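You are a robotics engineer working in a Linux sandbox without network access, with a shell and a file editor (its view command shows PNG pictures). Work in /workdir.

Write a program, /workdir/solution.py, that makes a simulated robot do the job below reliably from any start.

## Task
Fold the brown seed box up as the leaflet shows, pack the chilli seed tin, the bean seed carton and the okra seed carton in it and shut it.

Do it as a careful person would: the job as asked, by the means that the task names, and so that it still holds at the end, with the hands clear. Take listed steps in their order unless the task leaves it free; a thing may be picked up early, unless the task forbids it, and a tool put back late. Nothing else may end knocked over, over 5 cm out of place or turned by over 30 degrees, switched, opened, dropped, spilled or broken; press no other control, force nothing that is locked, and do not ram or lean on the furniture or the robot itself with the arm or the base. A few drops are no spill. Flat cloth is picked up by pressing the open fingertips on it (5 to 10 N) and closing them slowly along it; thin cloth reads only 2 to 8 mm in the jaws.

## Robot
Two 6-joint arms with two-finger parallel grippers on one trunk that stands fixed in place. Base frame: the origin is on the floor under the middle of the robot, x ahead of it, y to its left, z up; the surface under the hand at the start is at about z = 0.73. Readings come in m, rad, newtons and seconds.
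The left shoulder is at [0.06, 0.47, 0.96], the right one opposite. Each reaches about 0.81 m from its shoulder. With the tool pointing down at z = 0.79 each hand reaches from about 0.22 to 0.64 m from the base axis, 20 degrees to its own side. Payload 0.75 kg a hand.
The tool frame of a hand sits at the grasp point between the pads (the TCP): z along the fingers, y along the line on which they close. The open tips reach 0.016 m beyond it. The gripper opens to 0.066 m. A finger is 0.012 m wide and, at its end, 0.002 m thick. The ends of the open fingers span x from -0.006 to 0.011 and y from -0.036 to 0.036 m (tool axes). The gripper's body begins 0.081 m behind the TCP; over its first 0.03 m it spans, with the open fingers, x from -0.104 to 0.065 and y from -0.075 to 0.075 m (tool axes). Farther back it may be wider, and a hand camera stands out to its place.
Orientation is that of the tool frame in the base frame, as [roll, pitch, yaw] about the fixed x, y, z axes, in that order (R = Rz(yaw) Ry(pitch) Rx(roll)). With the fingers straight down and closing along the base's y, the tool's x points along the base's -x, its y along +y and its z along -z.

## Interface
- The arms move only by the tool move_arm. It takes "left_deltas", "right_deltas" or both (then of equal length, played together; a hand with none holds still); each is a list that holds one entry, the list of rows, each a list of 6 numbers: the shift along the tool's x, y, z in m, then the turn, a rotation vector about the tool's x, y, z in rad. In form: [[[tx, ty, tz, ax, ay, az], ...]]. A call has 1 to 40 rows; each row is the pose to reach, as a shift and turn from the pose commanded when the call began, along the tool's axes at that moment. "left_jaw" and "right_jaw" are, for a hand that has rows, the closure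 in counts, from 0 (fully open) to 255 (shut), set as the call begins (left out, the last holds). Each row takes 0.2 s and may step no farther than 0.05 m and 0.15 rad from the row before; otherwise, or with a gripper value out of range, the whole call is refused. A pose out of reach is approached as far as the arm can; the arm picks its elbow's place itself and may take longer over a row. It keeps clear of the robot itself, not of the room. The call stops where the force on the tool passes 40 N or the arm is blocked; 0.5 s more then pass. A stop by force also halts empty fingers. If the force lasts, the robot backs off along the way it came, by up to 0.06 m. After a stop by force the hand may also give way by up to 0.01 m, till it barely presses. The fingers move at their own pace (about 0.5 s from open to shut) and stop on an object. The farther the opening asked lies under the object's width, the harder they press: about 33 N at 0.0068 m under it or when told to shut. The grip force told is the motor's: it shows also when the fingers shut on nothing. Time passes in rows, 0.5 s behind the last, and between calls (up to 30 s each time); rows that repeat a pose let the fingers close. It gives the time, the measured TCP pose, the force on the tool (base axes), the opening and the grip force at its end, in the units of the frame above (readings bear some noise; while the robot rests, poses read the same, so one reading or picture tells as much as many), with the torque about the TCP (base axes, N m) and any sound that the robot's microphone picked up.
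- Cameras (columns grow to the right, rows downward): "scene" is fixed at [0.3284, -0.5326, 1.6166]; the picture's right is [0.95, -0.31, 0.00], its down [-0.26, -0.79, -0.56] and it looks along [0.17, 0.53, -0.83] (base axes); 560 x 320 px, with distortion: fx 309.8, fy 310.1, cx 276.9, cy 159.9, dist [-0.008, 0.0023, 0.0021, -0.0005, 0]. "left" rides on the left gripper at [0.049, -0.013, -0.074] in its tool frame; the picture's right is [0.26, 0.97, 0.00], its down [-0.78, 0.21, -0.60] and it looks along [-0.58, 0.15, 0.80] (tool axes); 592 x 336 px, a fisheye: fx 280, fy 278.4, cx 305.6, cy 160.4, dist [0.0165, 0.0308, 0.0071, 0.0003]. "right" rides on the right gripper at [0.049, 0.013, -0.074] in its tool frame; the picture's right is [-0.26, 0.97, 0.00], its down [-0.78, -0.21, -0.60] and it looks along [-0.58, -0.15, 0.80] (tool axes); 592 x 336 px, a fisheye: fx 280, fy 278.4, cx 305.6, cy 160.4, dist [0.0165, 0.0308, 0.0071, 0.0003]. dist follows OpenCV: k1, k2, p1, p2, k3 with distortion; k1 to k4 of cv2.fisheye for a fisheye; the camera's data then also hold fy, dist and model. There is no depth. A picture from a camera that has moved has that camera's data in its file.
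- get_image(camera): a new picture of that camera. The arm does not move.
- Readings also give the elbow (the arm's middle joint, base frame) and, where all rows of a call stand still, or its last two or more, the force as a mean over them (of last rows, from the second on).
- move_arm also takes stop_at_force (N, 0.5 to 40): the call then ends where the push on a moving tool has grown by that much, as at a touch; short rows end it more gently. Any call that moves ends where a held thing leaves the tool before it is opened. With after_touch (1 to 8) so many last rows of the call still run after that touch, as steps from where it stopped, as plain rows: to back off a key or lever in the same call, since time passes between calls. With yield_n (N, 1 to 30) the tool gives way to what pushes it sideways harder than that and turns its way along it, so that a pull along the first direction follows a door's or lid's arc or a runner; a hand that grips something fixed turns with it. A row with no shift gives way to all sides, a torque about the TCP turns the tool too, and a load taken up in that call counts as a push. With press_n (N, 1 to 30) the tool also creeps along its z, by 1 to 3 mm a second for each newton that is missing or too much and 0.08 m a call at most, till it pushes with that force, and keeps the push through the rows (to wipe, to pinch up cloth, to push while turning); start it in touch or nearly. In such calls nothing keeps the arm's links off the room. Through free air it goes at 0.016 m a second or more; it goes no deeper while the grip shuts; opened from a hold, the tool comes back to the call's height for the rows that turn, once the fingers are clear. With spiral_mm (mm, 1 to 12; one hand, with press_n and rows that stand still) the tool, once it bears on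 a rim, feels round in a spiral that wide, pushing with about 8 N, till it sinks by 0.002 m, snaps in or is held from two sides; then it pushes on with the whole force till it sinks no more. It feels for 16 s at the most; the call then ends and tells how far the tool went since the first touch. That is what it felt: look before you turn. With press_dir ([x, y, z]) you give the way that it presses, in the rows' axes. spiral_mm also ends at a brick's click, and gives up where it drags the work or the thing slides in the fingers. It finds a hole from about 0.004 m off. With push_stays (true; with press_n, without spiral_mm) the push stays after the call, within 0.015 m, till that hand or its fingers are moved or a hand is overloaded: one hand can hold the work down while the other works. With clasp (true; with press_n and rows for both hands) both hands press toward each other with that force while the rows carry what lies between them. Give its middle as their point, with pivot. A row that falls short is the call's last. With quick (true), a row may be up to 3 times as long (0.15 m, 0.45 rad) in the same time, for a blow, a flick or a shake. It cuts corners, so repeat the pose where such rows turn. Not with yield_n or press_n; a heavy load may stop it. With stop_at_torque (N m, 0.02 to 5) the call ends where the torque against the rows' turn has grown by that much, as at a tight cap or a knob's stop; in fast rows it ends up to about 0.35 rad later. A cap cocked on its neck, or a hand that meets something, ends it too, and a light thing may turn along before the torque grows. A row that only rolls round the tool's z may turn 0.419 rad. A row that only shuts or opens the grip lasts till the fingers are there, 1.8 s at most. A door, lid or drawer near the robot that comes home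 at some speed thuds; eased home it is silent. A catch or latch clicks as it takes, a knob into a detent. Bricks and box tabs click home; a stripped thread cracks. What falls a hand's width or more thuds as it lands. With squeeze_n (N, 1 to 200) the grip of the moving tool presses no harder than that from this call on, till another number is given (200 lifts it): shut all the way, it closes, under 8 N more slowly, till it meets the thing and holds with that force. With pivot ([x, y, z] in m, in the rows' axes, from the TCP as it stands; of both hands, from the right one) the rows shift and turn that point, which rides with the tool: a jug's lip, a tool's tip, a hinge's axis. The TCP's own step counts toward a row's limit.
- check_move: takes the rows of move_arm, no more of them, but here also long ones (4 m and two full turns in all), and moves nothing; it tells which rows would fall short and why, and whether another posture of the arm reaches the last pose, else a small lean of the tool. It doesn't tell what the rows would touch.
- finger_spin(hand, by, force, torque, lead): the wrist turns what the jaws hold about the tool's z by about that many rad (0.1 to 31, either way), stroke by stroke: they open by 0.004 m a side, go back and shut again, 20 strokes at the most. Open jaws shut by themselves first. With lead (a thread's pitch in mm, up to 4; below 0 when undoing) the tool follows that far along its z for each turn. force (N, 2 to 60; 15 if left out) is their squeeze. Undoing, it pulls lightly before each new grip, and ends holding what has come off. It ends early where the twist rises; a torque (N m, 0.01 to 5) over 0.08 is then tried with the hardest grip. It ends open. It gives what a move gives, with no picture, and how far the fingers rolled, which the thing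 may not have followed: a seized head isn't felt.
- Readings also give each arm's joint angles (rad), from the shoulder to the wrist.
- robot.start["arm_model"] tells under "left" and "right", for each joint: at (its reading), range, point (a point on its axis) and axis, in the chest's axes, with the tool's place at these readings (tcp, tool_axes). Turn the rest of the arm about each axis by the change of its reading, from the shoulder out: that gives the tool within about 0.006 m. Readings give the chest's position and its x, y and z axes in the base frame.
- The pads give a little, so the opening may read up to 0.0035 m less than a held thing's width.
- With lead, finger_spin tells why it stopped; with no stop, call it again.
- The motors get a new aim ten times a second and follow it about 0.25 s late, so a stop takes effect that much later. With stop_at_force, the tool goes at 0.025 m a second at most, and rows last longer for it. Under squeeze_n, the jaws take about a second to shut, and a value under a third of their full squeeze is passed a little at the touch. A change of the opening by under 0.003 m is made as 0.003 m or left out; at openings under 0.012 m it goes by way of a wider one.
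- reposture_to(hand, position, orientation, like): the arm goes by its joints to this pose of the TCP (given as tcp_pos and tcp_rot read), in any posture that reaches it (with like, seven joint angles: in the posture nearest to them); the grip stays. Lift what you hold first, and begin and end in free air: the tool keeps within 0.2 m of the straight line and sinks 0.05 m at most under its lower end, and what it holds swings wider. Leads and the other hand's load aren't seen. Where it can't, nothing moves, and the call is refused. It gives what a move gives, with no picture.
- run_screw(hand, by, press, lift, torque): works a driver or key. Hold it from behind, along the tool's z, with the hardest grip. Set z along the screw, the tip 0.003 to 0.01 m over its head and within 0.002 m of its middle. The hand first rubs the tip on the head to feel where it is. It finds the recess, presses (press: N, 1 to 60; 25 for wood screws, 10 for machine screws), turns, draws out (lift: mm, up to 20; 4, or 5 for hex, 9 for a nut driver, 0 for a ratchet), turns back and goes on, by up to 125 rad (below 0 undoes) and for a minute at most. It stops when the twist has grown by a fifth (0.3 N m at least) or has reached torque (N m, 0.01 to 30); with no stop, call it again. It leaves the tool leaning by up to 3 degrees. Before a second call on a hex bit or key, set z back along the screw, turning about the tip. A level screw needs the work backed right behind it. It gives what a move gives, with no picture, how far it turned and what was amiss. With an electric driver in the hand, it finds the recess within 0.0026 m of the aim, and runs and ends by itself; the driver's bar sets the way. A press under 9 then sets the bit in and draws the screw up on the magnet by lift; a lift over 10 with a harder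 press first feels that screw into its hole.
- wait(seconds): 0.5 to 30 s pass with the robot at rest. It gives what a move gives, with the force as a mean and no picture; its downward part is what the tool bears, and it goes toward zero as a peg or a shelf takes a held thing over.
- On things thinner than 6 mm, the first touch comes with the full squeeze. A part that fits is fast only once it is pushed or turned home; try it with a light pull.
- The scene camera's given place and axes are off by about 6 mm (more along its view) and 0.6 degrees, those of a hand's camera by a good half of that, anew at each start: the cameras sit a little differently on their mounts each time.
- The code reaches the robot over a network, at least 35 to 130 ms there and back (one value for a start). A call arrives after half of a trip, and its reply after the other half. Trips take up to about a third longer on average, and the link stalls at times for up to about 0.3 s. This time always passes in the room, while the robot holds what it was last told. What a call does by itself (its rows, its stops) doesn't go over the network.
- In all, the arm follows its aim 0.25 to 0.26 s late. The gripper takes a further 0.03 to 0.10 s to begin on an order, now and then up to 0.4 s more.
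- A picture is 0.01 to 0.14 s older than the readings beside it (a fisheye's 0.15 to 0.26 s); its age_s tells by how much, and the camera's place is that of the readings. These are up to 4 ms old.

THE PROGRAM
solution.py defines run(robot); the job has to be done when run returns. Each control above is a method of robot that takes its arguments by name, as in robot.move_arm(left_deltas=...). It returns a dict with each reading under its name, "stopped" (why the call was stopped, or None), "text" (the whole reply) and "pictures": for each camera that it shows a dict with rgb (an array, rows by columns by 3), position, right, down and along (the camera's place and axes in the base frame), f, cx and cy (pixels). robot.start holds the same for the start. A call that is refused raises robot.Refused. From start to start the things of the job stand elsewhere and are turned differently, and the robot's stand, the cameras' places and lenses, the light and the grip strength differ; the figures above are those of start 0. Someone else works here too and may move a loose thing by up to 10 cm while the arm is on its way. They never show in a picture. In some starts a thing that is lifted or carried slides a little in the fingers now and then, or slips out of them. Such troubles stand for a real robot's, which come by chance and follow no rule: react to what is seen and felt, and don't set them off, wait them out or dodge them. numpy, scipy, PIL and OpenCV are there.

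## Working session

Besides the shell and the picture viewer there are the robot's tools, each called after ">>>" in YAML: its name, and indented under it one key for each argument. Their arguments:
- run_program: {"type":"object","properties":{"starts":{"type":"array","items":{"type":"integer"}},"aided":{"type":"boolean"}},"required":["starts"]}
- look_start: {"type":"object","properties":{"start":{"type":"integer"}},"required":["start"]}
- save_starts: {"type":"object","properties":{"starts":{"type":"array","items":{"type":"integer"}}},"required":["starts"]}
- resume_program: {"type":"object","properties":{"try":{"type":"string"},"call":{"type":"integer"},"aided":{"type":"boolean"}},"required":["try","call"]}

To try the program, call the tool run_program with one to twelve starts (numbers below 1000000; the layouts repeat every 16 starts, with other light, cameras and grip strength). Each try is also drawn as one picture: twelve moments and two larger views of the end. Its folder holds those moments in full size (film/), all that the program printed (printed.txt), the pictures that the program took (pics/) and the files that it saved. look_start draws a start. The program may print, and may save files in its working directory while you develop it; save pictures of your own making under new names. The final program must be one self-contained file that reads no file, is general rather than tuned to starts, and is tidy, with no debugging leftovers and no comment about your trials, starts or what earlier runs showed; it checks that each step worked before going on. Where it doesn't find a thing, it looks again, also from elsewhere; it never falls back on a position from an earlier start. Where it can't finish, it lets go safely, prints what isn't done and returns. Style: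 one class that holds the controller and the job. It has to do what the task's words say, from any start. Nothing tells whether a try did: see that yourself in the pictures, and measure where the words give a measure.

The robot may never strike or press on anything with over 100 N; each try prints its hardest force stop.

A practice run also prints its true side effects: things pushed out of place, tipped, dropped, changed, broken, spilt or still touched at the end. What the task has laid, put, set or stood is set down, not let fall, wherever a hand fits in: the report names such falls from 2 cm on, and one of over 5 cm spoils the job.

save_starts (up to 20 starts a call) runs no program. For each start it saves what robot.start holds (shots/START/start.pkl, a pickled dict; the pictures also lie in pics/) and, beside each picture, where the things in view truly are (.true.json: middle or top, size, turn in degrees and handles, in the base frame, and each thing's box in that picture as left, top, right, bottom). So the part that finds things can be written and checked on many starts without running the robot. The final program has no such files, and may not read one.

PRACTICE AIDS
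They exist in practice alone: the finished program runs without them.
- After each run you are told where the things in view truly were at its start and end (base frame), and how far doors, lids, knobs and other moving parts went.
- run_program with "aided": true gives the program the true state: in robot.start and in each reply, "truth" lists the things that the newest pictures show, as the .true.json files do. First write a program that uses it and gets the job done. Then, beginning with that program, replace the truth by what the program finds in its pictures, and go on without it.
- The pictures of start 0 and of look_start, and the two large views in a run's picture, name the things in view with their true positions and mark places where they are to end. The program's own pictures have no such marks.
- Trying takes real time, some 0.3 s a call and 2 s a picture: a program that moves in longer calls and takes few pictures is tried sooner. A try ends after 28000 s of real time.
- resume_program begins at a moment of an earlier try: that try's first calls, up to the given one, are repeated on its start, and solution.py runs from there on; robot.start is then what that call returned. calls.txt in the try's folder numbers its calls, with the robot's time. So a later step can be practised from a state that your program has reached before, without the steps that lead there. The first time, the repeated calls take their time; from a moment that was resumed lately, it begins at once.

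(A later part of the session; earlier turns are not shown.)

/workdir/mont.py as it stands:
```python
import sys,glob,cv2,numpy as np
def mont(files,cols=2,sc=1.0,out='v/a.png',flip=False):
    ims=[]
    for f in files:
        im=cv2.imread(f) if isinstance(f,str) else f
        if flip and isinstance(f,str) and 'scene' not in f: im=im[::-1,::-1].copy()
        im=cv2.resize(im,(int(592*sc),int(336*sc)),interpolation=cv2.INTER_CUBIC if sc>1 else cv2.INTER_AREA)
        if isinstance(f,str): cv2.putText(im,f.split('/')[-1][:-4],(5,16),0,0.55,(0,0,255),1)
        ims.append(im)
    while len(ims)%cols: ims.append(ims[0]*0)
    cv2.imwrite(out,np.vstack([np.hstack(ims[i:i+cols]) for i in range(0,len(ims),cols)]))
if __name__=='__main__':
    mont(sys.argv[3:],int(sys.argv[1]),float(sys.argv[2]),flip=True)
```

```bash
cd /workdir && cat src/p3.py; cat mk.py dev.py off.py last.sh
```

```text
    # ---------------------------------------------------------------- seeing

    def snap(self, s):
        """A picture of a hand's camera, with the logarithms of its brightness and of red over green and blue."""
        rgb = np.asarray(self.robot.get_image(camera=HANDS[s])["pictures"][HANDS[s]]["rgb"], np.uint8)
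        smooth = cv2.GaussianBlur(rgb.astype(np.float32), (0, 0), 0.7) + 8
        return SimpleNamespace(s=s, joints=self.read_joints(s), rgb=rgb, light=np.log(smooth.mean(2) + 8),
                               redness=np.log(smooth[..., 0] / smooth[..., 1]),
                               warmth=np.log(smooth[..., 0] / smooth[..., 2]))

    def mount(self, s, error):
        place, axes = self.arms[s].mount
        return place + error[:3], rot(error[3:]) @ axes

    def camera(self, view, errors=None):
        errors = self.arms[view.s].errors if errors is None else errors
        tcp, axes = self.true_tool(view.s, view.joints, errors)
        place, turn = self.mount(view.s, errors[6:12])
        return tcp + axes @ place, axes @ turn

    def find_fingers(self, s, views):
        """Learns how the camera sits on the hand from the open fingers' outline, and which pixels they hide."""
        arm = self.arms[s]
        light = np.median([view.light for view in views if view.s == s], 0).astype(np.float32)
        edges = [np.multiply(edge, (1, side, 1))[::side] for edge in FINGER_EDGES for side in (1, -1)]
        points = np.vstack([np.linspace(a, b, 11)[1:-1] for a, b in edges])
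        along = np.repeat([unit(b - a) for a, b in edges], 9, 0)
        error, prior = np.zeros(6), np.diag(ARM_SPREAD[6:12] ** -2)
        for reach in (22, 16, 10, 6, 4):
            pixels = project(arm.lens, self.mount(s, error), points)
            across = unit(project(arm.lens, self.mount(s, error), points + along) - pixels)[:, ::-1] * (-1, 1)
            profiles = sample(light, pixels[:, None] + across[:, None] * np.arange(-reach - 2, reach + 3)[:, None])
            offsets = peaks(filtered(profiles if reach > 6 else np.exp(profiles), vec(-1, -2, 0, 2, 1)))[0]
            error, information = solve(
                lambda e: ((project(arm.lens, self.mount(s, e), points) - pixels) * across).sum(1) - offsets,
                error, 0, prior, reach / 8)
        arm.errors[6:12], arm.certainty[6:12, 6:12] = error, information
        hidden = np.zeros(light.shape, np.uint8)
        for part, side in itertools.product(FINGER_PARTS, (1, -1)):
            corners = np.multiply(part, (1, side, 1))
            pixels = project(arm.lens, self.mount(s, error), (corners + corners[:, None]).reshape(-1, 3) / 2)
            cv2.fillConvexPoly(hidden, cv2.convexHull(pixels.astype(np.int32)), 1)
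        arm.clear = 1 - cv2.dilate(hidden, np.ones((9, 9))).astype(np.float32)

    def develop(self, view):
        """Maps a view onto the table, takes the wood's colour out of it and rates each pixel as card (-1 to 1)."""
        arm = self.arms[view.s]
        view.cells = project(arm.lens, self.camera(view), GRID)
        view.seen = sample(arm.clear, view.cells) > 0.99
        table = view.seen & (np.abs(GRID[..., 0] - 480) < 180) & (np.abs(GRID[..., 1]) < 480)
        wood, card = np.percentile(sample(view.warmth, view.cells)[table], (30, 95))
        view.warmth -= wood
        view.redness -= np.percentile(sample(view.redness, view.cells)[table], 30)
        contrast = np.clip(card - wood, 0.2, 0.42)
        card = np.clip(2 * view.warmth / contrast - 1, -1, 1)
        view.layers = np.dstack([view.light / contrast, view.warmth / contrast, card, arm.clear]).astype(np.float32)

    def search(self, views, yaws):
        """Finds the box roughly: where its shadows, cast from the cameras onto the table, best cover card."""
        frames, span = placed(self.pose, self.folds), 100
        steps = np.arange(-span, span + 1) * CELL
        patch = np.stack(np.meshgrid(steps + self.pose[0], steps + self.pose[1], 0, indexing="ij"), -1).reshape(-1, 3)
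        pairs = []
        for view in views:
            eye = self.camera(view)[0]
            shadow = np.isfinite(card_depth(frames, eye, unit(patch - eye))).reshape(len(steps), -1).astype(np.float32)
            pairs.append((np.pad(sample(view.layers, view.cells)[..., 2] * view.seen, span),
                          2 * shadow - cv2.dilate(shadow, np.ones((17, 17)))))
        found = []
        for yaw in yaws:
            turn = cv2.getRotationMatrix2D((span, span), float(yaw - self.pose[2]), 1)
            score = sum(cv2.matchTemplate(card, cv2.warpAffine(shape, turn, shape.shape), cv2.TM_CCORR)
                        for card, shape in pairs)
            found.append((score.max(), *GRID.reshape(-1, 3)[score.argmax(), :2], yaw))
        self.pose = vec(*max(found)[1:])

    def match(self, view, camera, frames, names, reach):
        """Seeks the named panels' edges across themselves, up to reach pixels from where they should be.

        Far searches follow only the outline against the table. Gives, for each point that is in sight,
        its pixel, the way across, how far that way the edge lies and how distinct it is (0 to 1).
        """
        lens, eye = self.arms[view.s].lens, camera[0]
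        points = edge_points(frames, names)
        outward = np.vstack([PANELS[name].normals @ frames[name][0].T for name in names])
        face = np.vstack([np.tile(frames[name][0][:, 2], (len(PANELS[name].cut), 1)) for name in names])
        cut = np.concatenate([PANELS[name].cut for name in names])
        rays, along = unit(points - eye), np.cross(face, outward)
        away = unit(np.cross(rays, along))
        away *= np.sign((away * outward).sum(1))[:, None]
        rim = cut & ((outward * rays).sum(1) < 0)
        shown = points + away * np.where(cut, ~rim * np.abs((away * face).sum(1)), 1)[:, None] * 1.5
        outline = np.isinf(card_depth(frames, eye, unit(points + 4 * away - eye)))
        outline &= np.isinf(card_depth(frames, eye, unit(points + 11 * away - eye)))
        in_sight = card_depth(frames, eye, unit(points + 2 * away - eye)) > np.linalg.norm(points - eye, axis=1) + 4

        pixels = project(lens, camera, shown)
        lengthwise = project(lens, camera, shown + along) - pixels
        across = unit(lengthwise)[:, ::-1] * (-1, 1)
        across *= np.sign(((project(lens, camera, shown + away) - pixels) * across).sum(1))[:, None]
        lines = pixels[:, None] + across[:, None] * np.arange(-reach - 4, reach + 5)[:, None]
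        strips = sample(view.layers, lines + lengthwise[:, None] * np.linspace(-3, 3, 5)[:, None, None, None])
        card, clear = strips[..., 2].mean(0), filtered(strips[..., 3].min(0), np.ones(9)) > 8.9
        inner, outer = (filtered(card, vec(1, 1, 1, 0, 0, 0, 0, 0, 0)[::way] / 3) for way in (1, -1))
        if reach > 6:
            response = (inner - outer) / 2 * outline[:, None]
            nearness = 1 - 0.3 * np.linspace(-1, 1, 2 * reach + 1) ** 2
            offsets, strength = peaks(response * clear * nearness)
        else:
            change = np.hypot(np.diff(strips[..., 0]), 1.5 * np.diff(strips[..., 1].mean(0))).mean(0)
            response = filtered(change, vec(0.1, 0.4, 0.8, 1, 1, 0.8, 0.4, 0.1)) / 1.3 - 0.15
            fitting = np.clip(np.where(outline[:, None], inner - outer, np.minimum(inner, outer) + 1), 0, 1)
            offsets, strength = peaks(response * fitting * clear)
        index = np.flatnonzero(in_sight & (cut | outline) & clear[:, reach])
        return SimpleNamespace(index=index, pixels=project(lens, camera, points[index]), across=across[index],
                               offsets=offsets[index], strength=np.clip(strength[index], 0, 1))

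    def fit(self, views, reaches, loose=(), calibrate=False):
        """Refines the box's pose and the loose hinges, and on request the arms' errors, on the edges seen.

        Gives the share of the edges in sight that then lie where they should.
        """
        free = np.arange(18) if calibrate else np.arange(12, 15)
        if calibrate:
            priors = [arm.certainty for arm in self.arms.values()]
        else:
            priors = [np.eye(3) / 0.7 ** 2] * 2
        weight = block_diag(np.eye(3) / 30 ** 2, np.eye(len(loose)) / 4 ** 2, *priors)
        x = mean = np.concatenate([self.pose, [self.folds[name] for name in loose]]
                                  + [arm.errors[free] for arm in self.arms.values()])

        def unpack(values):
            errors = {s: arm.errors.copy() for s, arm in self.arms.items()}
            for s, part in zip(errors, values[3 + len(loose):].reshape(2, -1)):
                errors[s][free] = part
            return values[:3], {**self.folds, **dict(zip(loose, values[3:]))}, errors

        def scene(values):
            pose, folds, errors = unpack(values)
            return placed(pose, folds), [self.camera(view, errors[view.s]) for view in views]

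        def misses(values):
            frames, cameras = scene(values)
            points = edge_points(frames, EDGED)
            return np.concatenate([
                ((project(self.arms[view.s].lens, camera, points[m.index]) - m.pixels) * m.across).sum(1) - m.offsets
                for view, camera, m in zip(views, cameras, matches)])

        for reach in reaches:
            frames, cameras = scene(x)
            matches = [self.match(view, camera, frames, EDGED, reach) for view, camera in zip(views, cameras)]
            distinct = np.concatenate([m.strength for m in matches]) > 0.3
            x = solve(lambda values: misses(values)[distinct], x, mean, weight, max(0.8, reach / 4), noise=2)[0]
        self.pose, self.folds, errors = unpack(x)
        if calibrate:
            for s, arm in self.arms.items():
                arm.errors = errors[s]
        return np.sum(distinct & (np.abs(misses(x)) < 2)) / max(len(distinct), 40)

    def scan(self, views, hinge, low, high):
        """Sets a hinge to the angle at which the edges beyond it show best."""
        beyond = [hinge]
        for name in HINGES:
            beyond += [name] * (PANELS[name].parent in beyond)
        names = [name for name in beyond if name in EDGED]
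        cameras = [self.camera(view) for view in views]
        angles, scores = np.arange(low, high + 1, 2.0), []
        for angle in angles:
            frames = placed(self.pose, {**self.folds, hinge: angle})
            strength = np.concatenate([self.match(view, camera, frames, names, 3).strength
                                       for view, camera in zip(views, cameras)])
            scores.append((strength - 0.4).sum() / (len(strength) + 15))
        self.folds[hinge] = angles[np.argmax(np.convolve(np.pad(scores, 1, "edge"), [1, 2, 1], "valid"))]

    def sight(self, views, name, floor=0):
        """Finds an item by its colour and outline. Gives its place, its turn and the misfit (mm), or None."""
        item, found = ITEMS[name], []
        length, width, height = item.size
        yaws = np.arange(0, 180, 1.5)
        shape = COMPASS * TIN_LABEL / 2 if item.round else vec((1, 1), (1, -1), (-1, 1), (-1, -1)) * (length, width) / 2
        extents = np.array([(shape @ rot(Z * yaw)[:2, :2].T @ COMPASS.T).max(0) for yaw in yaws])
        for view in views:
            arm, camera = self.arms[view.s], self.camera(view)
            yellowness = view.warmth - view.redness
            hue = wrap(np.degrees(np.arctan2(yellowness, view.redness)) - 90) + 90
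            vivid = np.hypot(view.redness, yellowness) * (hue > item.hues[0]) * (hue < item.hues[1]) * arm.clear
            mask = cv2.morphologyEx((vivid > 0.25).astype(np.uint8), cv2.MORPH_OPEN, np.ones((2, 2)))
            count, labels, stats, _ = cv2.connectedComponentsWithStats(cv2.dilate(mask, np.ones((5, 5))))
            for label in np.flatnonzero(stats[1:, cv2.CC_STAT_AREA] > 200) + 1:
                patch = vivid * (labels == label)
                pixels = np.argwhere(patch > 0.4 * np.percentile(patch[patch > 0.25], 40))[:, ::-1]
                rays = rays_of(arm.lens, camera, cv2.convexHull(pixels.astype(np.float32))[:, 0])
                drop = camera[0][2] - floor - height
                rim = rays[:, :2] * drop / np.maximum(-rays[:, 2:], 1e-3)
                sides = np.maximum(0, -COMPASS @ rim.mean(0)) * height / (drop + height) * (not item.round)
                spare = (rim @ COMPASS.T).max(0) - sides - extents
                places = spare @ COMPASS * 2 / len(COMPASS)
                misfits = np.sqrt(((spare - places @ COMPASS.T) ** 2).mean(1))
                best = misfits.argmin()
                distance = np.hypot(np.linalg.norm(places[best]), drop)
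                place = camera[0][:2] + places[best]
                if misfits[best] < 9 and 150 < place[0] < 750 and abs(place[1]) < 600:
                    found.append((misfits[best] + distance / 200, *place, yaws[best], misfits[best]))
        if not found:
            return None
        _, x, y, yaw, misfit = min(found)
        return SimpleNamespace(place=vec(x, y, floor), yaw=yaw, misfit=misfit)

    @staticmethod
    def find_obstacles(views):
        """Points round the things beyond the blank that are paler or bluer than the table."""
        seen = sum(view.seen.astype(int) for view in views)
        cool = sum(view.seen & (sample(view.warmth, view.cells) < -0.07) for view in views)
        mask = (2 * cool > seen) & (GRID[..., 0] > 350) & (np.abs(GRID[..., 1]) < 500)
        mask = cv2.morphologyEx(mask.astype(np.uint8), cv2.MORPH_OPEN, np.ones((4, 4)))
        rims = [rim[::3, 0] for rim in cv2.findContours(mask, cv2.RETR_EXTERNAL, cv2.CHAIN_APPROX_NONE)[0]
                if cv2.contourArea(rim) > 300]
        return np.vstack([GRID[rim[:, 1], rim[:, 0]] for rim in rims] + [np.zeros((0, 3))])

"""mk.py [final] [keep=runs/x/keepN.pkl] [last=N] [truth=1]"""
import sys,glob,pickle,zlib
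src=''.join(open(f).read() for f in sorted(glob.glob('/workdir/src/p?.py')))
if 'final' not in sys.argv:
    o=dict(a.split('=') for a in sys.argv[1:]); k=o.pop('keep',None); K=open(k,'rb').read() if k else None
    if K: print('resume',k.split('/keep')[0],'call',pickle.loads(zlib.decompress(K))[1])
    src+=open('/workdir/dev.py').read()+f'OPT={ {a:eval(b) for a,b in o.items()} }\nKEPT={K!r}\n'
open('/workdir/solution.py','w').write(src); compile(src,'s','exec')


# ---- development harness
import pickle,sys,traceback,time
np.set_printoptions(precision=1,suppress=True,linewidth=200)
def tname(n): return n.replace('brown seed box','').strip().replace('lid wing','wing').replace('lid flap','flap')
def short(n): return ''.join(w[0] for w in n.split())
class Tap:
    def __init__(s,r,n): s._r=r; s.start=r.start; s.Refused=r.Refused; s.n=n; s.T={}; s.log=[]; s.note(r.start)
    def note(s,o):
        s.T.update({tname(t['name']):dict(t,n=s.n) for t in o.get('truth',[])})
    def __getattr__(s,name):
        def f(**a):
            s.n+=1; o=getattr(s._r,name)(**a); s.note(o)
            if name!='get_image':
                x=[l[:160] for l in o['text'].split('\n') if not l.startswith(('left_','right_','chest','time','truth','stops so far')) and 'allow' not in l]
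                if x: print(f'  NOTE #{s.n}',x)
            return o
        return f
def truth_state(T,since=-1):
    T={k:t for k,t in T.items() if t['n']>=since}
    f={k:T[k]['now'] for k in HINGES if k in T and 'now' in T[k]}
    if '' not in T: return None,f
    pose=vec(*np.array(T['']['centre'][:2])*1e3,T['']['yaw'])
    return pose,f
class Dev(SeedBoxJob):
    def snap(self,s):
        v=SeedBoxJob.snap(self,s); v.id=len(PICS)
        PICS.append(dict(s=s,joints=v.joints,png=cv2.imencode('.png',v.rgb)[1],n=self.robot.n,T=dict(self.robot.T),errors=self.arms[s].errors.copy())); return v
    def play(self,rows,jaws,settle,**k):
        try: SeedBoxJob.play(self,rows,jaws,settle,**k)
        finally:
            if self.pose is not None:
                who=[f.name for f in traceback.extract_stack() if f.name not in('play','move','go','travel','<lambda>')][-1]
                B=rot(Z*self.pose[2]); o=vec(*self.pose[:2],0); F=lambda v:','.join(f'{x:.0f}' for x in v); line=f'#{self.robot.n} {who}'
                for s in rows:
                    p=self.tip(s)[0]; line+=f" | {HANDS[s][0]} {F((p-o)@B)} e {F((p-rows[s][-1][0])@B)} F {F(np.array(self.reply[HANDS[s]+'_contact_force'])@B)} w{self.width(s):.0f}"
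                tp,tf=truth_state(self.robot.T,self.robot.n)
                if tp is not None: line+=f" | box {F((vec(*tp[:2],0)-o)@B[:,:2])},{wrap(tp[2]-self.pose[2]):.0f} t{self.robot.T['']['tilt']:.0f}"
                line+=' '+' '.join(f'{short(n)}={a:.0f}' for n,a in tf.items() if abs(a-SHOWN.get(n,0))>1.4 and not SHOWN.update({n:a}))
                TRACE.append(line)
    def compare(self,tag,since):
        tp,tf=truth_state(self.robot.T,since); o=f'  {tag} #{self.robot.n} {self.pose}'
        if tp is not None: o+=f' err {vec(*(self.pose-tp)[:2],wrap(self.pose[2]-tp[2]))}'
        for n,a in self.folds.items():
            if abs(a-SEEN.get(n,0))>1.5 or abs(a-tf.get(n,a))>3:
                SEEN[n]=a; o+=f' {short(n)}={a:.0f}'+(f'({tf[n]:.0f})' if n in tf else '')+('!' if abs(a-tf.get(n,a))>5 else '')
        print(o)
    def state(self): return {k:v for k,v in self.__dict__.items() if k not in('robot','reply','views')}
    def interpret(self,views,doubts):
        rec=dict(ids=[v.id for v in views],pose=self.pose.copy(),folds=dict(self.folds),doubts=doubts,n=self.robot.n); since=PICS[views[0].id]['n']
        q=SeedBoxJob.interpret(self,views,doubts); rec.update(out=(self.pose.copy(),dict(self.folds),q),truth=truth_state(self.robot.T,since)); LOOKS.append(rec)
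        self.compare(f'look{len(LOOKS)-1} q{q:.2f}',since)
        if OPT.get('truth'): self.folds.update(rec['truth'][1]); q=max(0.9,self.fit(views,(10,5,3)))
        return q
    def steps(self):
        def wrapped(i,name,f):
            def g():
                import zlib
                print(f'STEP {i} {name} #{self.robot.n} t={self.reply["time_s"]:.0f}'); open(f'keep{i}.pkl','wb').write(zlib.compress(pickle.dumps((i,self.robot.n,self.state()))))
                r=f()
                if r is not None: self.compare(f'-> {r}',-1)
            return name,g
        return [wrapped(i,*x) for i,x in enumerate(SeedBoxJob.steps(self))][OPT.get('first',0):OPT.get('last',99)+1]
def run(robot):
    global PICS,LOOKS,TRACE,SHOWN,SEEN
    import zlib
    PICS,LOOKS,TRACE,SHOWN,SEEN=[],[],[],{},{}
    if KEPT:
        i,n,st=pickle.loads(zlib.decompress(KEPT)); OPT['first']=i; j=Dev.__new__(Dev); j.__dict__.update(st); j.robot=Tap(robot,n); j.views=[]; j.wait(0.5)
    else: j=Dev(Tap(robot,0))
    o=sys.stdout; sys.stdout=open('out.txt','w')
    try: j.run()
    except Exception: traceback.print_exc(file=sys.stdout,limit=-4)
    finally:
        print('END',j.robot.n,j.reply['time_s'],' '.join(f'{short(n)}={a:.0f}' for n,a in truth_state(j.robot.T)[1].items() if abs(a)>1))
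        sys.stdout.close(); sys.stdout=o; open('trace.txt','w').write('\n'.join(TRACE)+'\n')
        pickle.dump(dict(pics=PICS,looks=LOOKS,state=j.state()),open('log.pkl','wb'))
"""offline helpers"""
import pickle,glob,sys,time,numpy as np
exec(''.join(open(f).read() for f in sorted(glob.glob('/workdir/src/p?.py'))))
from mont import mont
np.set_printoptions(precision=2,suppress=True,linewidth=200)
class Fake:
    Refused=KeyError
    def __init__(s,start): s.start=start
    def get_image(s,camera): return {'pictures':{camera:{'rgb':s.rgb}}}
def mkview(j,s,rgb,joints=None):
    j.robot.rgb=rgb; v=SeedBoxJob.snap(j,s)
    if joints is not None: v.joints=joints
    return v
def overlay(j,v,sc=1,reach=3):
    im=cv2.resize(v.rgb[...,::-1],None,fx=sc,fy=sc,interpolation=cv2.INTER_CUBIC)
    m=j.match(v,j.camera(v),placed(j.pose,j.folds),EDGED,reach)
    for p,a,o,st in zip(m.pixels,m.across,m.offsets,m.strength):
        cv2.circle(im,tuple(((p+.5)*sc*8-4).astype(int)),10,(0,255,0) if st>.3 and abs(o)<2 else (0,0,255),-1,cv2.LINE_AA,3)
    cs=cv2.findContours((cv2.resize(j.arms[v.s].clear,None,fx=sc,fy=sc)<.5).astype(np.uint8),0,1)[0]; cv2.drawContours(im,cs,-1,(255,128,0))
    return im[::-1,::-1].copy()
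def flatpose(T):
    T={t['name'].replace('brown seed box','').strip():t for t in T}
    M={'':(0,0),'right front ear':(115.7,-97.3),'left front ear':(-115.7,-97.3),'right back ear':(115.7,95),'left back ear':(-115.7,95),'right side':(115.7,0),'left side':(-115.7,0),'lid':(0,186.2),'lid flap':(0,272.2),'front wall':(0,-95.7),'back wall':(0,95.7),'inner wall':(0,-150.1),'wall top':(0,-123.2),'right lid wing':(105.2,189.1),'left lid wing':(-105.2,189.1)}
    a=np.array([complex(*M[n]) for n in M if n in T]);b=np.array([complex(*T[n]['centre'][:2])*1e3 for n in M if n in T])
    r=((b-b.mean())*(a-a.mean()).conj()).sum(); r/=abs(r); o=b.mean()-r*a.mean()
    return vec(o.real,o.imag,np.degrees(np.angle(r)))
def load(d):
    L=pickle.load(open(d+'/log.pkl','rb')); j=SeedBoxJob.__new__(SeedBoxJob); j.__dict__.update(L['state']); j.robot=Fake(None); j.read_joints=lambda s:None
    def view(i):
        p=L['pics'][i]; v=mkview(j,p['s'],cv2.imdecode(p['png'],1),p['joints']); j.develop(v); v.T=p['T']; v.n=p['n']; return v
    return j,view,L
n=$(ls runs | tail -1 | cut -d_ -f1); for d in runs/${1:-$n}_*; do echo "== $d"; cut -c1-220 $d/out.txt; done
```

```bash
cd /workdir && cat h1.py
```

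```text
H={1:'right',-1:'left'}
V=lambda *a:np.array(a,float)
def PO(b,s,p,tilt,w=0,F=0,yaw=0,roll=0,lean=0,flip=0,d=0):
    """mirror-symmetric pose; tool leans by tilt with tips pointing to -x (yaw 0) / +y (yaw 90); roll 0: closing axis in the vertical plane; w: opening, the lower finger is the point"""
    R=Rz(-yaw)@frame([-sd(tilt),0,-cd(tilt)],[0,-1,0])@Ry(-lean)@Rz(roll)
    p=np.array(p,float)+R[:,1]*(w/2+2.5*np.sign(w))+R[:,2]*d; R=R@Rz(180*flip); F=V(0,0,-F) if np.isscalar(F) else np.array(F)
    if s<0: M=np.diag([-1,1,1]); p=M@p; F=M@F; R=M@R@np.diag([1,-1,1])
    return b.W(*p),b.B[1]@R,b.B[1]@F
def go(b,s,T,w=None,**k): b.mv(**{H[s]:T},jaw={} if w is None else {H[s]:w},**k)
def both(b,f,w=None,**k): b.mv(**{H[s]:f(s) for s in H},jaw={} if w is None else {h:w for h in H.values()},**k)
def wait(b,t):
    while t>0: b.last=b.r.wait(seconds=min(t,30)); t-=30
def lift(b,s,name,E,n,C,ax,hold,tilt,yaw=0,Fp=12,Ft=3,A=36,w=30,N=22,hy=0,ht=30,vm=.002,F0=None,dn=2,lean=0,flip=0):
    E=V(*E,0);n=V(*n,0);C=V(*C,0);ax=V(*ax,0); h=H[s]; F0=F0 or Fp
    P=lambda p,F=0:PO(b,s,p+V(0,0,4.9*abs(sd(lean)))-n*(2.5*cd(tilt)+4.9*abs(n@V(sd(yaw),cd(yaw),0))),tilt,w,F,yaw,lean=lean,flip=flip); Q=lambda z,F=0:PO(b,-s,(-hold[0],hold[1],z),ht,0,F,hy); Z=V(0,0,1)
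    def pr():
        p,R=b.tip(h); p=(p+R@V(0,-s*b.last[h+'_gripper_width']/2,0)-b.B[0])@b.B[1]*1e3*[s,1,1]; a=b.tr()[name]['now']
        p=rv(-ax*np.radians(a))@(p-C-1.5*Z)+C+1.5*Z-E
        print(f'{a:.0f}deg r{p@n:.1f} z{p[2]:.1f}',(np.array(b.last[h+'_contact_force'])@b.B[1]*[s,1,1]).round(),end=' | ')
    b.mv(**{H[s]:[P(E-5*n+75*Z),P(E-5*n+12*Z)],H[-s]:[Q(75),Q(15)]},jaw={H[s]:w,H[-s]:0},free=True,hold=1)
    if name not in b.tr(): b.pic(h)
    b.mv(**{H[s]:[P(E-5*n+3*Z),P(E-5*n,dn)],H[-s]:[Q(3),Q(3,N)]},n=2); print(name,tilt,yaw,F0,Fp,vm,end=': '); pr()
    go(b,s,[P(E,2*n-dn*Z),P(E,F0*n-dn*Z)],n=3); pr()
    T=[]
    for a in [1,2]+list(range(4,A+1,2)):
        R=rv(ax*np.radians(a)); T.append(P(C+R@(E-C),R@((F0+(Fp-F0)*min(1,a/24))*n+Ft*Z*(a/36)**.7)))
    go(b,s,T[:7],kw=dict(vmax=vm)); pr(); go(b,s,T[7:13],kw=dict(vmax=vm)); pr(); go(b,s,T[13:],kw=dict(vmax=vm)); pr()
    p=C+R@(E-C)
    b.mv(**{h:[P(p),P(p-14*n),P(V(*p[:2],75)-14*n)],H[-s]:[Q(3,N),Q(3),Q(8),Q(75)]},n=2); b.st('\n   rest'); b.boxtruth()
    return b.tr()[name]['now']>2
def ear(b,s,e,A=150):
    h=H[s]
    def P(a,z): return PO(b,s,V(91.5,68*e,1.5)+Ry(4)@V(-40*sd(a),40*e*cd(a),z),4,roll=(180+a if e<0 else -a))
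    Q=lambda z,F=0:PO(b,-s,(70,175,z),30,0,F,0) if s<0 else PO(b,-s,(45,150 if e<0 else -105,z),24,0,F,25 if e<0 else 0)
    b.mvq(**{H[k]:PO(b,k,(190,0,100),25)[:2] for k in H})
    b.mvq(**{h:P(-12,85)[:2]},jaw={h:36}); go(b,-s,Q(85),0)
    b.mv(**{h:P(-12,28),H[-s]:Q(15)},free=True,hold=1)
    b.mv(**{h:P(-12,28),H[-s]:[Q(3),Q(3,14)]},n=2,jaw={h:0})
    go(b,s,[P(a,28) for a in np.linspace(-12,A,20)],ang=.2)
    wait(b,4); b.say(**{h[0]+'bf'[e<0]+'e':90})
    go(b,s,[P(130,28),P(110,28),P(95,28)],ang=.14)
    b.mv(**{h:[P(95,28),P(95,30),P(95,55),P(95,85)],H[-s]:[Q(3,14),Q(3,14),Q(3,14),Q(3),Q(8),Q(85)]},n=2,jaw={h:20}); b.st(' rest'); b.boxtruth()
def MP(b,s,p,R,F=0):
    F=V(0,0,-F) if np.isscalar(F) else np.array(F); p=np.array(p,float)
    if s<0: M=np.diag([-1,1,1]); p=M@p; F=M@F; R=M@R@np.diag([1,-1,1])
    return b.W(*p),b.B[1]@R,b.B[1]@F
def slide(b,pts,goal,N=16):
    c0,R0=b.B; a0=np.degrees(lg(R0)[2]); da=(goal[2]-a0+180)%360-180; c1=V(*goal[:2],.73)
    O={s:frame([sd(8),s*sd(20),-cd(20)],[-1,0,0]) for s in H}
    X=lambda s,t,z:c0+(c1-c0)*t+Rz(a0+da*t)@V(*pts[s],z)*1e-3
    b.mvq(**{H[s]:(X(s,0,90),O[s]) for s in H},jaw={h:0 for h in H.values()})
    both(b,lambda s:(X(s,0,15),O[s]),free=True,hold=1)
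    both(b,lambda s:[(X(s,0,3),O[s]),(X(s,0,3),O[s],N)],n=2)
    def Fv(s,t): v=X(s,t+.01,3)-X(s,t,3); return v/np.linalg.norm(v)*.4*N+V(0,0,-N)
    for t0 in (0,.25,.5,.75):
        both(b,lambda s:[(X(s,t,3),O[s],Fv(s,t)) for t in np.linspace(t0,t0+.25,4)],step=.008); b.boxtruth(); b.st('slid','left','right')
    b.B=(c1,Rz(goal[2]))
    both(b,lambda s:[(X(s,1,3),O[s]),(X(s,1,8),O[s]),(X(s,1,90),O[s])],n=2); b.st('slide')
    if 'DRY' in globals(): b.tr()[''].update(centre=c1,yaw=goal[2])
    b.boxtruth()
def fork(b,s,p,n,tilt,yaw,w,F=0,flip=0):
    """lower finger's inner face at p, closing axis as near to n as can be"""
    z=Rz(-yaw)@V(-sd(tilt),0,-cd(tilt)); y=-(n-z*(n@z)); y/=np.linalg.norm(y)
    return MP(b,s,p-y*w/2,np.c_[np.cross(y,z),y,z]@Rz(180*(1-flip)),F)
nn=lambda a:V(0,sd(a),cd(a)); uu=lambda a:V(0,-cd(a),sd(a))
def rehold(b,s,Q,N,z=80):
    p,R=b.tip(H[s]); R=b.aim[H[s]][1]
    go(b,s,[(p,R),(p+V(0,0,.006),R),(V(*p[:2],.73+z*1e-3),R),Q(z)],n=2); go(b,s,Q(20),0,free=(H[s],),hold=1); go(b,s,[Q(3),Q(3,N)],n=2); b.boxtruth()

def drag(b,s,goal):
    o=H[s]; G=lambda z,up=0,t=2:PO(b,s,V(91.5,20,1.5+up)+Ry(t)@V(0,0,z),t)
    b.mvq(**{H[s]:PO(b,s,(150,0,110),25)[:2] for s in H})
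    go(b,s,G(85),25); go(b,s,G(28),free=True,hold=1); go(b,s,G(28),0,n=4); go(b,s,G(28,8),n=3)
    b.B=(V(*goal[:2],.73),Rz(goal[2])); go(b,s,[G(28,8),G(28,1)],step=.01); go(b,s,[G(28,1),G(45),G(85)],20,n=3); b.st('drag')
    if 'DRY' in globals(): b.tr()[''].update(centre=b.B[0],yaw=goal[2])
    b.boxtruth()
def front_up(b,s=-1):
    h=H[s];o=H[-s]; G=lambda z,up=0:PO(b,-s,V(-52,-70,2+z+up),22,roll=-87)
    A=lambda a,x,dz=0,F=0,r=75:fork(b,s,V(x,-71.5-r*cd(a),1.5+r*sd(a))+nn(a)*dz,nn(a),40,0,30,nn(a)*F)
    Q=lambda z,F=0:PO(b,-s,(0,-15,z),20,0,F)
    b.mvq(**{o:G(85)[:2],h:A(0,140,80)[:2]},jaw={o:25,h:30})
    b.mv(**{o:G(26),h:[A(0,110,40),A(0,105,10)]},free=True,hold=1)
    go(b,-s,G(26),0,n=4); go(b,-s,G(26,15),n=4)
    go(b,s,[A(0,100,1),A(0,80,1)],n=3)
    go(b,-s,G(26,2),n=3); go(b,-s,[G(26,2),G(45),G(85)],20,n=3)
    go(b,-s,[Q(85),Q(15)],0,free=(o,),hold=1); go(b,-s,[Q(3),Q(3,18)],n=2); b.st('hold',h,o); b.boxtruth()
    go(b,s,[A(a,77,-5,4*(a/90)**.6) for a in range(10,51,5)]+[A(a,76,-4,3) for a in range(55,86,5)]); b.st('85',h); wait(b,4)
    go(b,s,[A(a,78,-4) for a in range(80,44,-5)]+[A(45,110,-4),A(60,120,-4,r=120)]); b.say(fw=48); b.st('rest'); b.boxtruth()
def precrease(b,light,s=-1):
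    h=H[s];o=H[-s]; X=-2
    rehold(b,-s,lambda z,F=0:PO(b,-s,(70,112,z),28,0,F,20),20)
    def K(th,wt,iw=0,r=-4,F=0,dn=0):
        p=V(X,-71.5,1.5)+48*uu(th)+7*uu(th+wt)+r*uu(th+wt+iw)+dn*nn(th+wt+iw)
        return MP(b,s,p,Rx(90-th-wt-iw-6*min((wt+iw)/20,1))@frame([-sd(27),0,-cd(27)],[-1,0,0]),F)
    R0=K(80,0)[1]
    go(b,s,(b.W(-X,-135,110),R0),40); go(b,s,(b.W(-X,-135,62),R0),free=(h,),hold=1)
    go(b,s,K(80,0,r=22,dn=17),step=.01); b.say(fw=80)
    if light:
        go(b,s,K(80,0,r=22),0,n=3,hold=3)
        go(b,s,[K(80-38*min(1,t*1.6),0,light*t,22,F=-6*min(1,2*t)*nn(80-38*min(1,t*1.6))) for t in np.linspace(0,1,8)]); b.st('c3',h)
        go(b,s,[K(42+38*t,0,light*(1-t),22) for t in np.linspace(0,1,8)])
    go(b,s,[K(80,0,r=22),K(80,0)],16,n=3); go(b,s,K(80,0),0,n=4); b.st('deep',h)
    for t0,t1 in((0,.3),(.3,.6),(.6,1)):
        th=lambda t:np.interp(t,[.25,.7],[80,48])
        go(b,s,[K(th(t),92*t) for t in np.linspace(t0,t1,8)]); b.say(fw=th(t1),wt=92*t1); b.st('c',h)
    wait(b,5); b.st('w',h)
    go(b,s,[K(48,92-42*t) for t in np.linspace(0,1,8)]); b.say(fw=48,wt=52)
    go(b,s,[K(48,50),K(48,50,r=65)],25,n=4); b.pic(h); b.st('rest',h)
def rollover(b,s=-1,g0=56):
    h=H[s];o=H[-s]; Q=lambda z,F=0:PO(b,-s,(48,15,z),18,0,F); X=30
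    go(b,s,PO(b,s,(X+30,-110,115),15,roll=90)); rehold(b,-s,Q,24)
    def S(th,ga,r=32,off=0,N=None):
        wt=min(ga,80); a=th+ga; lean=np.interp(a,[100,180,270],[20,10,-20]); N=np.interp(a,[105,150,200,270],[0,4,8,6]) if N is None else N
        p=V(X,-71.5,1.5)+48*uu(th)+7*uu(th+wt)+r*uu(a)-nn(a)*(off+1.5+4.9*abs(sd(a+lean)))
        return PO(b,s,p,17,0,N*nn(a)+uu(a)*np.interp(a,[150,180,250,270],[0,2,3,2]),lean=lean)
    b.mvq(**{h:PO(b,s,(X,-125,115),15,lean=20)[:2]},jaw={h:0}); go(b,s,S(48,g0,off=18),free=(h,),hold=1)
    go(b,s,[S(t,g0+(t-48)*.3) for t in range(48,89,5)]); b.st('up',h)
    for g0,g1 in ((70,85),(85,100),(100,120),(120,140),(140,160),(160,172),(172,184)):
        go(b,s,[S(89,x) for x in np.linspace(g0,g1,7)]); b.st(f'g{g1}',h)
    b.pic(h); b.keep('in')
    go(b,s,[S(89,170,N=0),PO(b,s,(X,-30,30),15,lean=-20),PO(b,s,(X,-10,80),15,lean=-20)],n=4); b.st('off',h); b.pic(h)
def roll2(b,s=-1,wt0=55,iw0=37,wt1=85,X=10,tilt=14):
    h=H[s];o=H[-s]; Q=lambda z,F=0:PO(b,-s,(52,20,z),20,0,F); w=50
    go(b,s,PO(b,s,(X+30,-90,125),15,roll=90)); rehold(b,-s,Q,20)
    O=lambda lean:Rx(lean)@frame([-sd(tilt),0,-cd(tilt)],[-1,0,0])
    def S(th,wt,a,r=33,off=0,N=None):
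        lean=np.interp(a,[100,150],[18,0]); N=np.interp(a,[105,150,200,250],[0,3,7,8]) if N is None else N
        p=V(X,-71.5,1.5)+48*uu(th)+7*uu(th+wt)+r*uu(a)-nn(a)*(off+1.5+2.5*max(0,sd(a)))
        return MP(b,s,p-Rx(lean)@V(0,w/2,0),O(lean),N*nn(a))
    a0=48+wt0+iw0
    b.mvq(**{h:MP(b,s,(X,-125,120),O(10))[:2]},jaw={h:w}); go(b,s,S(48,wt0,a0,off=18,N=0),free=(h,),hold=1)
    a1=a0+53
    go(b,s,[S(48+41*t,wt0+5*t,a0+(a1-a0)*t) for t in np.linspace(0,1,9)]); b.st('up',h); b.say(fw=89,wt=85,iw=65)
    f=lambda t:S(89,wt0+5+(wt1-wt0-5)*t,a1+(245-a1)*t,33+4*t)
    for t in (0,.33,.67):
        go(b,s,[f(x) for x in np.linspace(t,t+.33,7)]); b.st(f'g{t}',h)
    b.keep('in')
    P=lambda z,lean=0,F=0:MP(b,s,V(X,-68+z*sd(-lean),z),O(lean),F)
    go(b,s,P(16),0,n=4,hold=3); b.st('pinch',h); b.pic(h); b.keep('pinch')
    return P
def park(b,w=0): b.mvq(**{H[k]:PO(b,k,(190,60,110),25)[:2] for k in H},jaw={h:w for h in H.values()})
def settruth(b):
    if 'DRY' in globals(): b.tr()[''].update(centre=b.B[0],yaw=np.degrees(lg(b.B[1])[2]))
    b.boxtruth()
def float_lid(b,goal,A=32,s=-1):
    h=H[s];o=H[-s]; O=frame([-sd(14),0,-cd(14)],[-1,0,0]); C=V(0,119.5,1.5)
    G=lambda z,up=0,a=0:MP(b,s,C+Rx(-a)@(V(5,-68,z+up)-C),Rx(-a)@O)
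    Q=lambda z,F=0:PO(b,-s,(40,150,z),25,0,F)
    b.mvq(**{h:G(90)[:2],o:Q(110)[:2]},jaw={h:30,o:0}); go(b,s,G(22),free=True,hold=1); go(b,s,G(22),0,n=4); go(b,s,G(22,5),n=2)
    b.B=(V(*goal[:2],.73),Rz(goal[2])); go(b,s,[G(22,5),G(22)],step=.01); b.st('drag',h); settruth(b)
    go(b,-s,[Q(80),Q(15)],free=(o,),hold=1); go(b,-s,[Q(3),Q(3,12)],n=2)
    go(b,s,[G(22,0,a) for a in np.linspace(0,A,8)],hold=1); b.st('tilt',h); wait(b,3); b.st('w')
    go(b,s,[G(22,0,a) for a in np.linspace(A,12,4)]); go(b,-s,[Q(3),Q(8),Q(80)],n=2)
    go(b,s,[G(22,0,6),G(22)]); go(b,s,[G(22),G(45),G(90)],30,n=3); b.say(l=12); b.st('float'); b.boxtruth()
def flap(b,s=1,A=178):
    h=H[s];o=H[-s]; u=lambda a:V(0,cd(a),sd(a)); n=lambda a:V(0,-sd(a),cd(a))
    K=lambda a,x,dz=0,F=0,r=28:fork(b,s,V(x,252.5,1.5)+r*u(a)+n(a)*dz,n(min(a,85)),np.interp(a,[60,130],[48,36]),0,64,n(a)*F)
    Q=lambda z,F=0:PO(b,-s,(15,170,z),32,0,F,45)
    b.mvq(**{h:K(0,125,90)[:2],o:Q(90)[:2]},jaw={h:64,o:0})
    b.mv(**{h:K(0,130,8),o:Q(35)},free=True,hold=1); go(b,-s,Q(12),n=2); b.say(l=10); go(b,s,[K(0,90,2),K(0,59,1)],n=3); b.st('under',h); b.say(l=0)
    go(b,-s,[Q(3),Q(3,22)],n=4); b.st('held',h,o)
    N=lambda a:np.interp(a,[0,15,40,100],[0,5,4,3.5])
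    for a0,a1 in ((20,40),(40,70),(70,A)):
        go(b,s,[K(a,np.interp(a,[30,90],[57,54]),np.interp(a,[20,50,90,150],[-9,-7,-2,-5]),N(a)) for a in np.linspace(a0,a1,6)]); b.say(lf=a1); b.st(f'a{a1}',h)
    wait(b,5); b.st('w',h)
    go(b,s,[K(a,54,-4) for a in range(A-10,44,-10)]+[K(45,110,-4,r=40),K(70,110,-4,r=90)]); b.say(lf=58)
    go(b,-s,[Q(3),Q(18),Q(90)],n=2); b.say(l=14); b.st('rest'); b.boxtruth()
def wing(b,s,A=100):
    h=H[s];o=H[-s]; Q=lambda z,F=0:PO(b,-s,(20,160,z),30,0,F,45 if s>0 else 15)
    P=lambda x,z,F=0,t=48:PO(b,s,(x,200,z),t,60,F,0 if s>0 else 15)
    b.mvq(**{h:P(165,90)[:2],o:Q(100)[:2]},jaw={h:60,o:0})
    b.mv(**{h:[P(165,10),P(150,5)],o:Q(45)},free=True,hold=1); go(b,s,[P(135,2),P(113,2)],n=3); b.st('under',h); b.say(l=0)
    go(b,-s,[Q(3),Q(3,18)],n=4); b.st('held',h,o)
    K=lambda a,r=28,k=1:P(87+r*cd(a)+2*sd(a),r*sd(a)+max(0,-4*cd(a)),Ry(-a)@V(0,0,k*np.interp(a,[0,30,90,170],[0,3,5,7])),np.interp(a,[60,130],[48,36]))
    go(b,s,[K(20),K(35),K(50)]+[K(a) for a in np.linspace(65,A,8)],n=2); b.st('top',h,o); wait(b,4); go(b,s,[K(a,k=0) for a in np.linspace(A,80,6)])
    b.mv(**{h:[K(70,k=0),P(115,35),P(130,85)],o:[Q(3,18),Q(3),Q(18),Q(100)]},n=2); b.say(**{h[0]+'lw':55,'l':14}); b.st('rest'); b.boxtruth()
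def wings_over(b,A=150,N=11):
    P=lambda s,a,N,r=28:PO(b,s,(87+r*cd(a)+4*sd(a),190,1.5+r*sd(a)-2.5*cd(a)+np.interp(a,[70,110],[10,0])),32,0,Ry(-a)@V(0,0,N),0 if s>0 else 20)
    b.mvq(**{H[s]:P(s,45,0,100)[:2] for s in H},jaw={h:0 for h in H.values()})
    both(b,lambda s:P(s,15,0,55),free=True,hold=1)
    both(b,lambda s:[P(s,a,np.interp(a,[45,90,130,A],[0,4,6,N])) for a in range(45,A+1,5)],hold=1); b.st('in','left','right'); wait(b,5); b.say(llw=88,rlw=88)
    both(b,lambda s:[P(s,a,0) for a in range(A-10,59,-10)]+[P(s,55,0,100)],hold=1); b.st('rest'); b.boxtruth()
def lidpt(bw,l,u,d=0):
    e=lambda a:V(0,cd(a),sd(a)); return V(0,71.5,1.5)+48*e(bw)+u*e(bw+l)+d*e(bw+l+90)
def back_up(b,s=1,A=100):
    h=H[s];o=H[-s]; n=lambda a:V(0,-sd(a),cd(a))
    K=lambda bw,l,x,d,F=0,u=95:fork(b,s,V(x,0,0)+lidpt(bw,l,u,d),n(min(bw+l,85)),np.interp(bw+l,[50,105,150],[48,36,20]),0,60,n(bw+l)*F)
    Q=lambda z,F=0:PO(b,-s,(30,-32,z),18,0,F,20,roll=90)
    b.mvq(**{h:K(0,0,150,90)[:2],o:Q(90)[:2]},jaw={h:60,o:0})
    b.mv(**{h:K(0,0,150,8),o:Q(15)},free=True,hold=1); go(b,-s,[Q(3),Q(3,20)],n=2)
    go(b,s,[K(0,0,110,1),K(0,0,75,1)],n=3); b.st('under',h)
    for a0,a1 in ((0,25),(25,50),(50,75),(75,A)):
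        go(b,s,[K(a,15,np.interp(a,[10,70],[74,68]),np.interp(a,[10,70],[-9,-2]),2) for a in np.linspace(a0,a1,6)]); b.say(bw=a1); b.st(f'a{a1}',h)
    wait(b,4); b.st('w',h)
    return K,Q
def redrag(b,goal):
    O=frame([-sd(14),0,-cd(14)],[-1,0,0]); G=lambda z:MP(b,-1,V(5,-68,z),O)
    b.mvq(left=G(90)[:2],right=PO(b,1,(220,120,130),25)[:2],jaw={'left':30,'right':0}); go(b,-1,G(22),free=True,hold=1); go(b,-1,G(22),0,n=4); go(b,-1,G(27),n=2)
    b.B=(V(*goal[:2],.73),Rz(goal[2])); go(b,-1,[G(27),G(22)],step=.01); go(b,-1,[G(22),G(45),G(90)],30,n=3); settruth(b)
def shut(b,s=1):
    h=H[s];o=H[-s]; Q=lambda x,y,z,lean,Fy=0,t=15:MP(b,-s,(x,y,z),Rx(lean)@frame([-sd(t),0,-cd(t)],[1,0,0]),V(0,Fy,0))
    def K(bw,l,F=0,D=0,u=100,x=62,lean=None,w=0,d=-2,Fy=0):
        a=bw+l; t=np.interp(a,[70,130],[48,14]); lean=np.interp(a,[30,60,120,158],[8,0,0,-22]) if lean is None else lean
        return MP(b,s,V(x,2.5*sd(a),4.9*sd(t))+lidpt(bw,l,u,d)-Rx(lean)@V(0,w/2,0),Rx(lean)@frame([-sd(t),0,-cd(t)],[-1,0,0]),V(0,-sd(a),cd(a))*F+V(0,Fy,-D))
    b.mvq(**{o:Q(-10,-90,100,8)[:2],h:K(12,20,x=140,u=90)[:2]},jaw={o:0,h:0}); go(b,-s,Q(-15,-86,40,8),free=True,hold=1); go(b,-s,Q(-15,-78,40,8),n=3); b.st('held',o); go(b,s,[K(12,20,u=90),K(25,20,u=92),K(38,20)])
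    for bw,l,F,D,u,x in ((50,20,1,0,100,62),(65,27,1,0,100,55),(80,34,1,0,100,45),(90,40,1,0,100,35),(91,55,1,0,105,30),(90,68,1,0,120,25)):
        go(b,s,K(bw,l,F,D,u,x),n=5); b.st(f'{bw},{l}',h); b.say(bw=bw,l=l)
        if l==34: go(b,-s,[Q(-10,-88,42,8),Q(130,-80,70,4),Q(200,-20,90,0,t=25),Q(190,120,80,0,t=25),Q(60,115,45,-8,t=28)]); b.st('away')
    b.boxtruth(); go(b,-s,Q(0,92,38,-10,t=30),free=(o,),hold=1); go(b,-s,Q(0,78,38,-10,t=30),n=3); b.st('stop',o)
    def T(e,f,d=29,U=95,Fy=0,D=0):
        U=np.interp(f,[50,110],[95,80]); a,c=133-U+d*cd(f)+1.5,d*sd(f)+1.5; w=np.hypot(a,c)
        return K(90,90-e,1,D,U,25,np.degrees(np.arctan2(c,a))-e,w,Fy=Fy),w
    go(b,s,*T(22,0,25),n=4); b.pic(h); b.st('open',h); b.keep('tuck')
    for f in (50,70,90,110):
        go(b,s,*T(22,f,Fy=max(0,f-55)/55*3),n=4); b.st(f'f{f}',h); b.say(lf=f)
    b.pic(h)
    for e in (17,12,9): go(b,s,T(e,108,Fy=3)[0],n=4); b.st(f'e{e}',h); b.say(l=90-e)
    D=lambda l,d=-2,F=0,u=85:K(90,l,0,F,u,25,-18,54,d)
    go(b,s,D(82,F=2),n=5); b.st('off',h); b.say(l=84)
    go(b,s,D(90,-2,5),n=3); b.say(l=90,lf=90); b.st('5',h); go(b,s,D(90,-2,14),n=3); wait(b,6); b.st('14',h)
    go(b,-s,[Q(0,92,38,-10,t=30),Q(100,110,120,0,t=25)]); go(b,s,[D(90),D(90,-10),D(90,-100)],n=3); b.pic(h,o); b.st('end'); wait(b,30); b.st('30s'); wait(b,30); b.st('60s'); b.keep('end')
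def pack(b,name,s,at,close,tilt,wid):
    h=H[s]; t=b.tr()[name]; c=V(*t['centre'][:2],.73)
    R1=b.B[1]@(frame([-s*sd(tilt),0,-cd(tilt)],[s,0,0]) if close=='y' else frame([0,0,-1],[0,-1,0]))
    a1=np.degrees(np.arctan2(R1[1,1],R1[0,1])); R0=R1 if s<0 else Rz((t['yaw']+90-a1+90)%180-90)@R1; Z=lambda z:V(0,0,z*1e-3)
    b.mvq(**{h:(c+Z(90),R0)},jaw={h:66}); go(b,s,(c+Z(30),R0),free=(h,),hold=1); go(b,s,(c+Z(6),R0),n=3); go(b,s,(c+Z(6),R0),0,n=8,kw=dict(squeeze_n=6)); b.st('grip',h)
    go(b,s,(c+Z(90),R0)); b.mvq(**{h:(b.W(*at,90),R1)}); go(b,s,(b.W(*at,25),R1),free=(h,),hold=1); go(b,s,(b.W(*at,9),R1),n=3)
    go(b,s,(b.W(*at,9),R1),wid+7,n=3,kw=dict(squeeze_n=200)); go(b,s,(b.W(*at,100),R1)); b.pic(h); b.st('put',h); print((np.array(b.tr()[name]['centre'])-b.B[0])@b.B[1]*1e3)
    b.mvq(**{h:PO(b,s,(220,0,130),15)[:2]})
def turn(b,goal):
    O=frame([-sd(6),0,-cd(6)],[-1,0,0]); G=lambda z:MP(b,-1,V(0,-68,z),O)
    b.mvq(left=G(90)[:2],right=(V(.36,-.30,.92),DOWN),jaw={'left':30,'right':0}); go(b,-1,G(30),free=True,hold=1); go(b,-1,G(30),0,n=4); go(b,-1,G(33),n=2)
    c0=b.B[0]; a0=np.degrees(lg(b.B[1])[2]); T=[]
    for t in np.linspace(0,1,12): b.B=(c0+(V(*goal[:2],.73)-c0)*t,Rz(a0+(goal[2]-a0)*t)); T.append(G(33))
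    go(b,-1,T+[G(30)],step=.01); go(b,-1,[G(30),G(45),G(90)],30,n=3); settruth(b)
def shut2(b):
    L=lambda y,z,Fy=0,Fz=0,t=45:(b.W(0,y,z),b.O([0,sd(t),-cd(t)],[0,1,0]),b.B[1]@V(0,Fy,Fz))
    def K(bw,l,u,t,d=-1.5,F=0,Fy=0,w=66):
        a=bw+l; R=frame([0,-sd(t),-cd(t)],[1,0,0]); p=lidpt(bw,l,u,d)+V(0,cd(t),-sd(t))*(w/2+2.5*(a+t<180))
        return b.W(*p),b.B[1]@R,b.B[1]@(V(0,-sd(a),cd(a))*F+V(0,Fy,0))
    b.mvq(left=L(-100,90)[:2],right=K(15,15,150,65,w=0)[:2],jaw={'left':66,'right':0}); go(b,-1,L(-90,30),free=True,hold=1); go(b,-1,L(-77,30),n=3); b.st('held','left')
    for bw,l,u,t,w in ((25,15,122,65,0),(40,17,122,65,0),(55,22,120,60,33),(70,27,105,55,66),(85,32,80,42,66),(90,45,66,35,66),(90,52,60,35,66),(90,60,57,35,66),(90,66,56,35,66)):
        go(b,1,K(bw,l,u,t,F=200/u,w=w),w,n=5); b.st(f'{bw},{l}','right'); b.say(bw=bw,l=l)
    b.pic('left','right'); b.keep('tuck'); b.boxtruth()
    def Fl(e,f,N,d=24,off=0):
        a=180-e+f; p=lidpt(90,90-e,133)+d*V(0,cd(a),sd(a))-(1.5+off+4.9*abs(sd(a-45)))*V(0,-sd(a),cd(a))
        return L(p[1],p[2],-N*sd(a),N*cd(a))
    go(b,-1,[L(-100,35),L(-100,80),Fl(24,50,0,off=8)])
    for e,f,N in((24,55,1),(24,70,3),(24,85,4),(24,105,5),(18,105,5),(13,103,5)):
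        b.mv(left=Fl(e,f,N),right=K(90,90-e,56,35-(24-e)*.5,F=4,Fy=-N*.7),n=5); b.st(f'e{e} f{f}','left','right'); b.say(l=90-e,lf=f)
    b.pic('left'); b.keep('in')
    go(b,-1,[L(-75,62),L(-75,100),L(-45,90,t=25)],n=3); b.st('off','right')
    for N in (0,6,14):
        b.mv(left=L(-50,53,Fz=-N,t=25),right=K(90,90,56,24,d=-5,Fy=-3),n=5); b.st(f'N{N}','left','right'); b.say(l=90,lf=90)
    wait(b,5)
    go(b,1,[(b.W(0,70,70),None),(b.W(0,200,150),None)],n=3); b.st('r off'); go(b,-1,[L(-50,53,t=25),L(-50,60,t=25),L(-110,130,t=25)],n=3)
    b.pic('left','right'); b.st('end'); wait(b,30); b.st('30s'); wait(b,30); b.st('60s'); b.keep('end')
```

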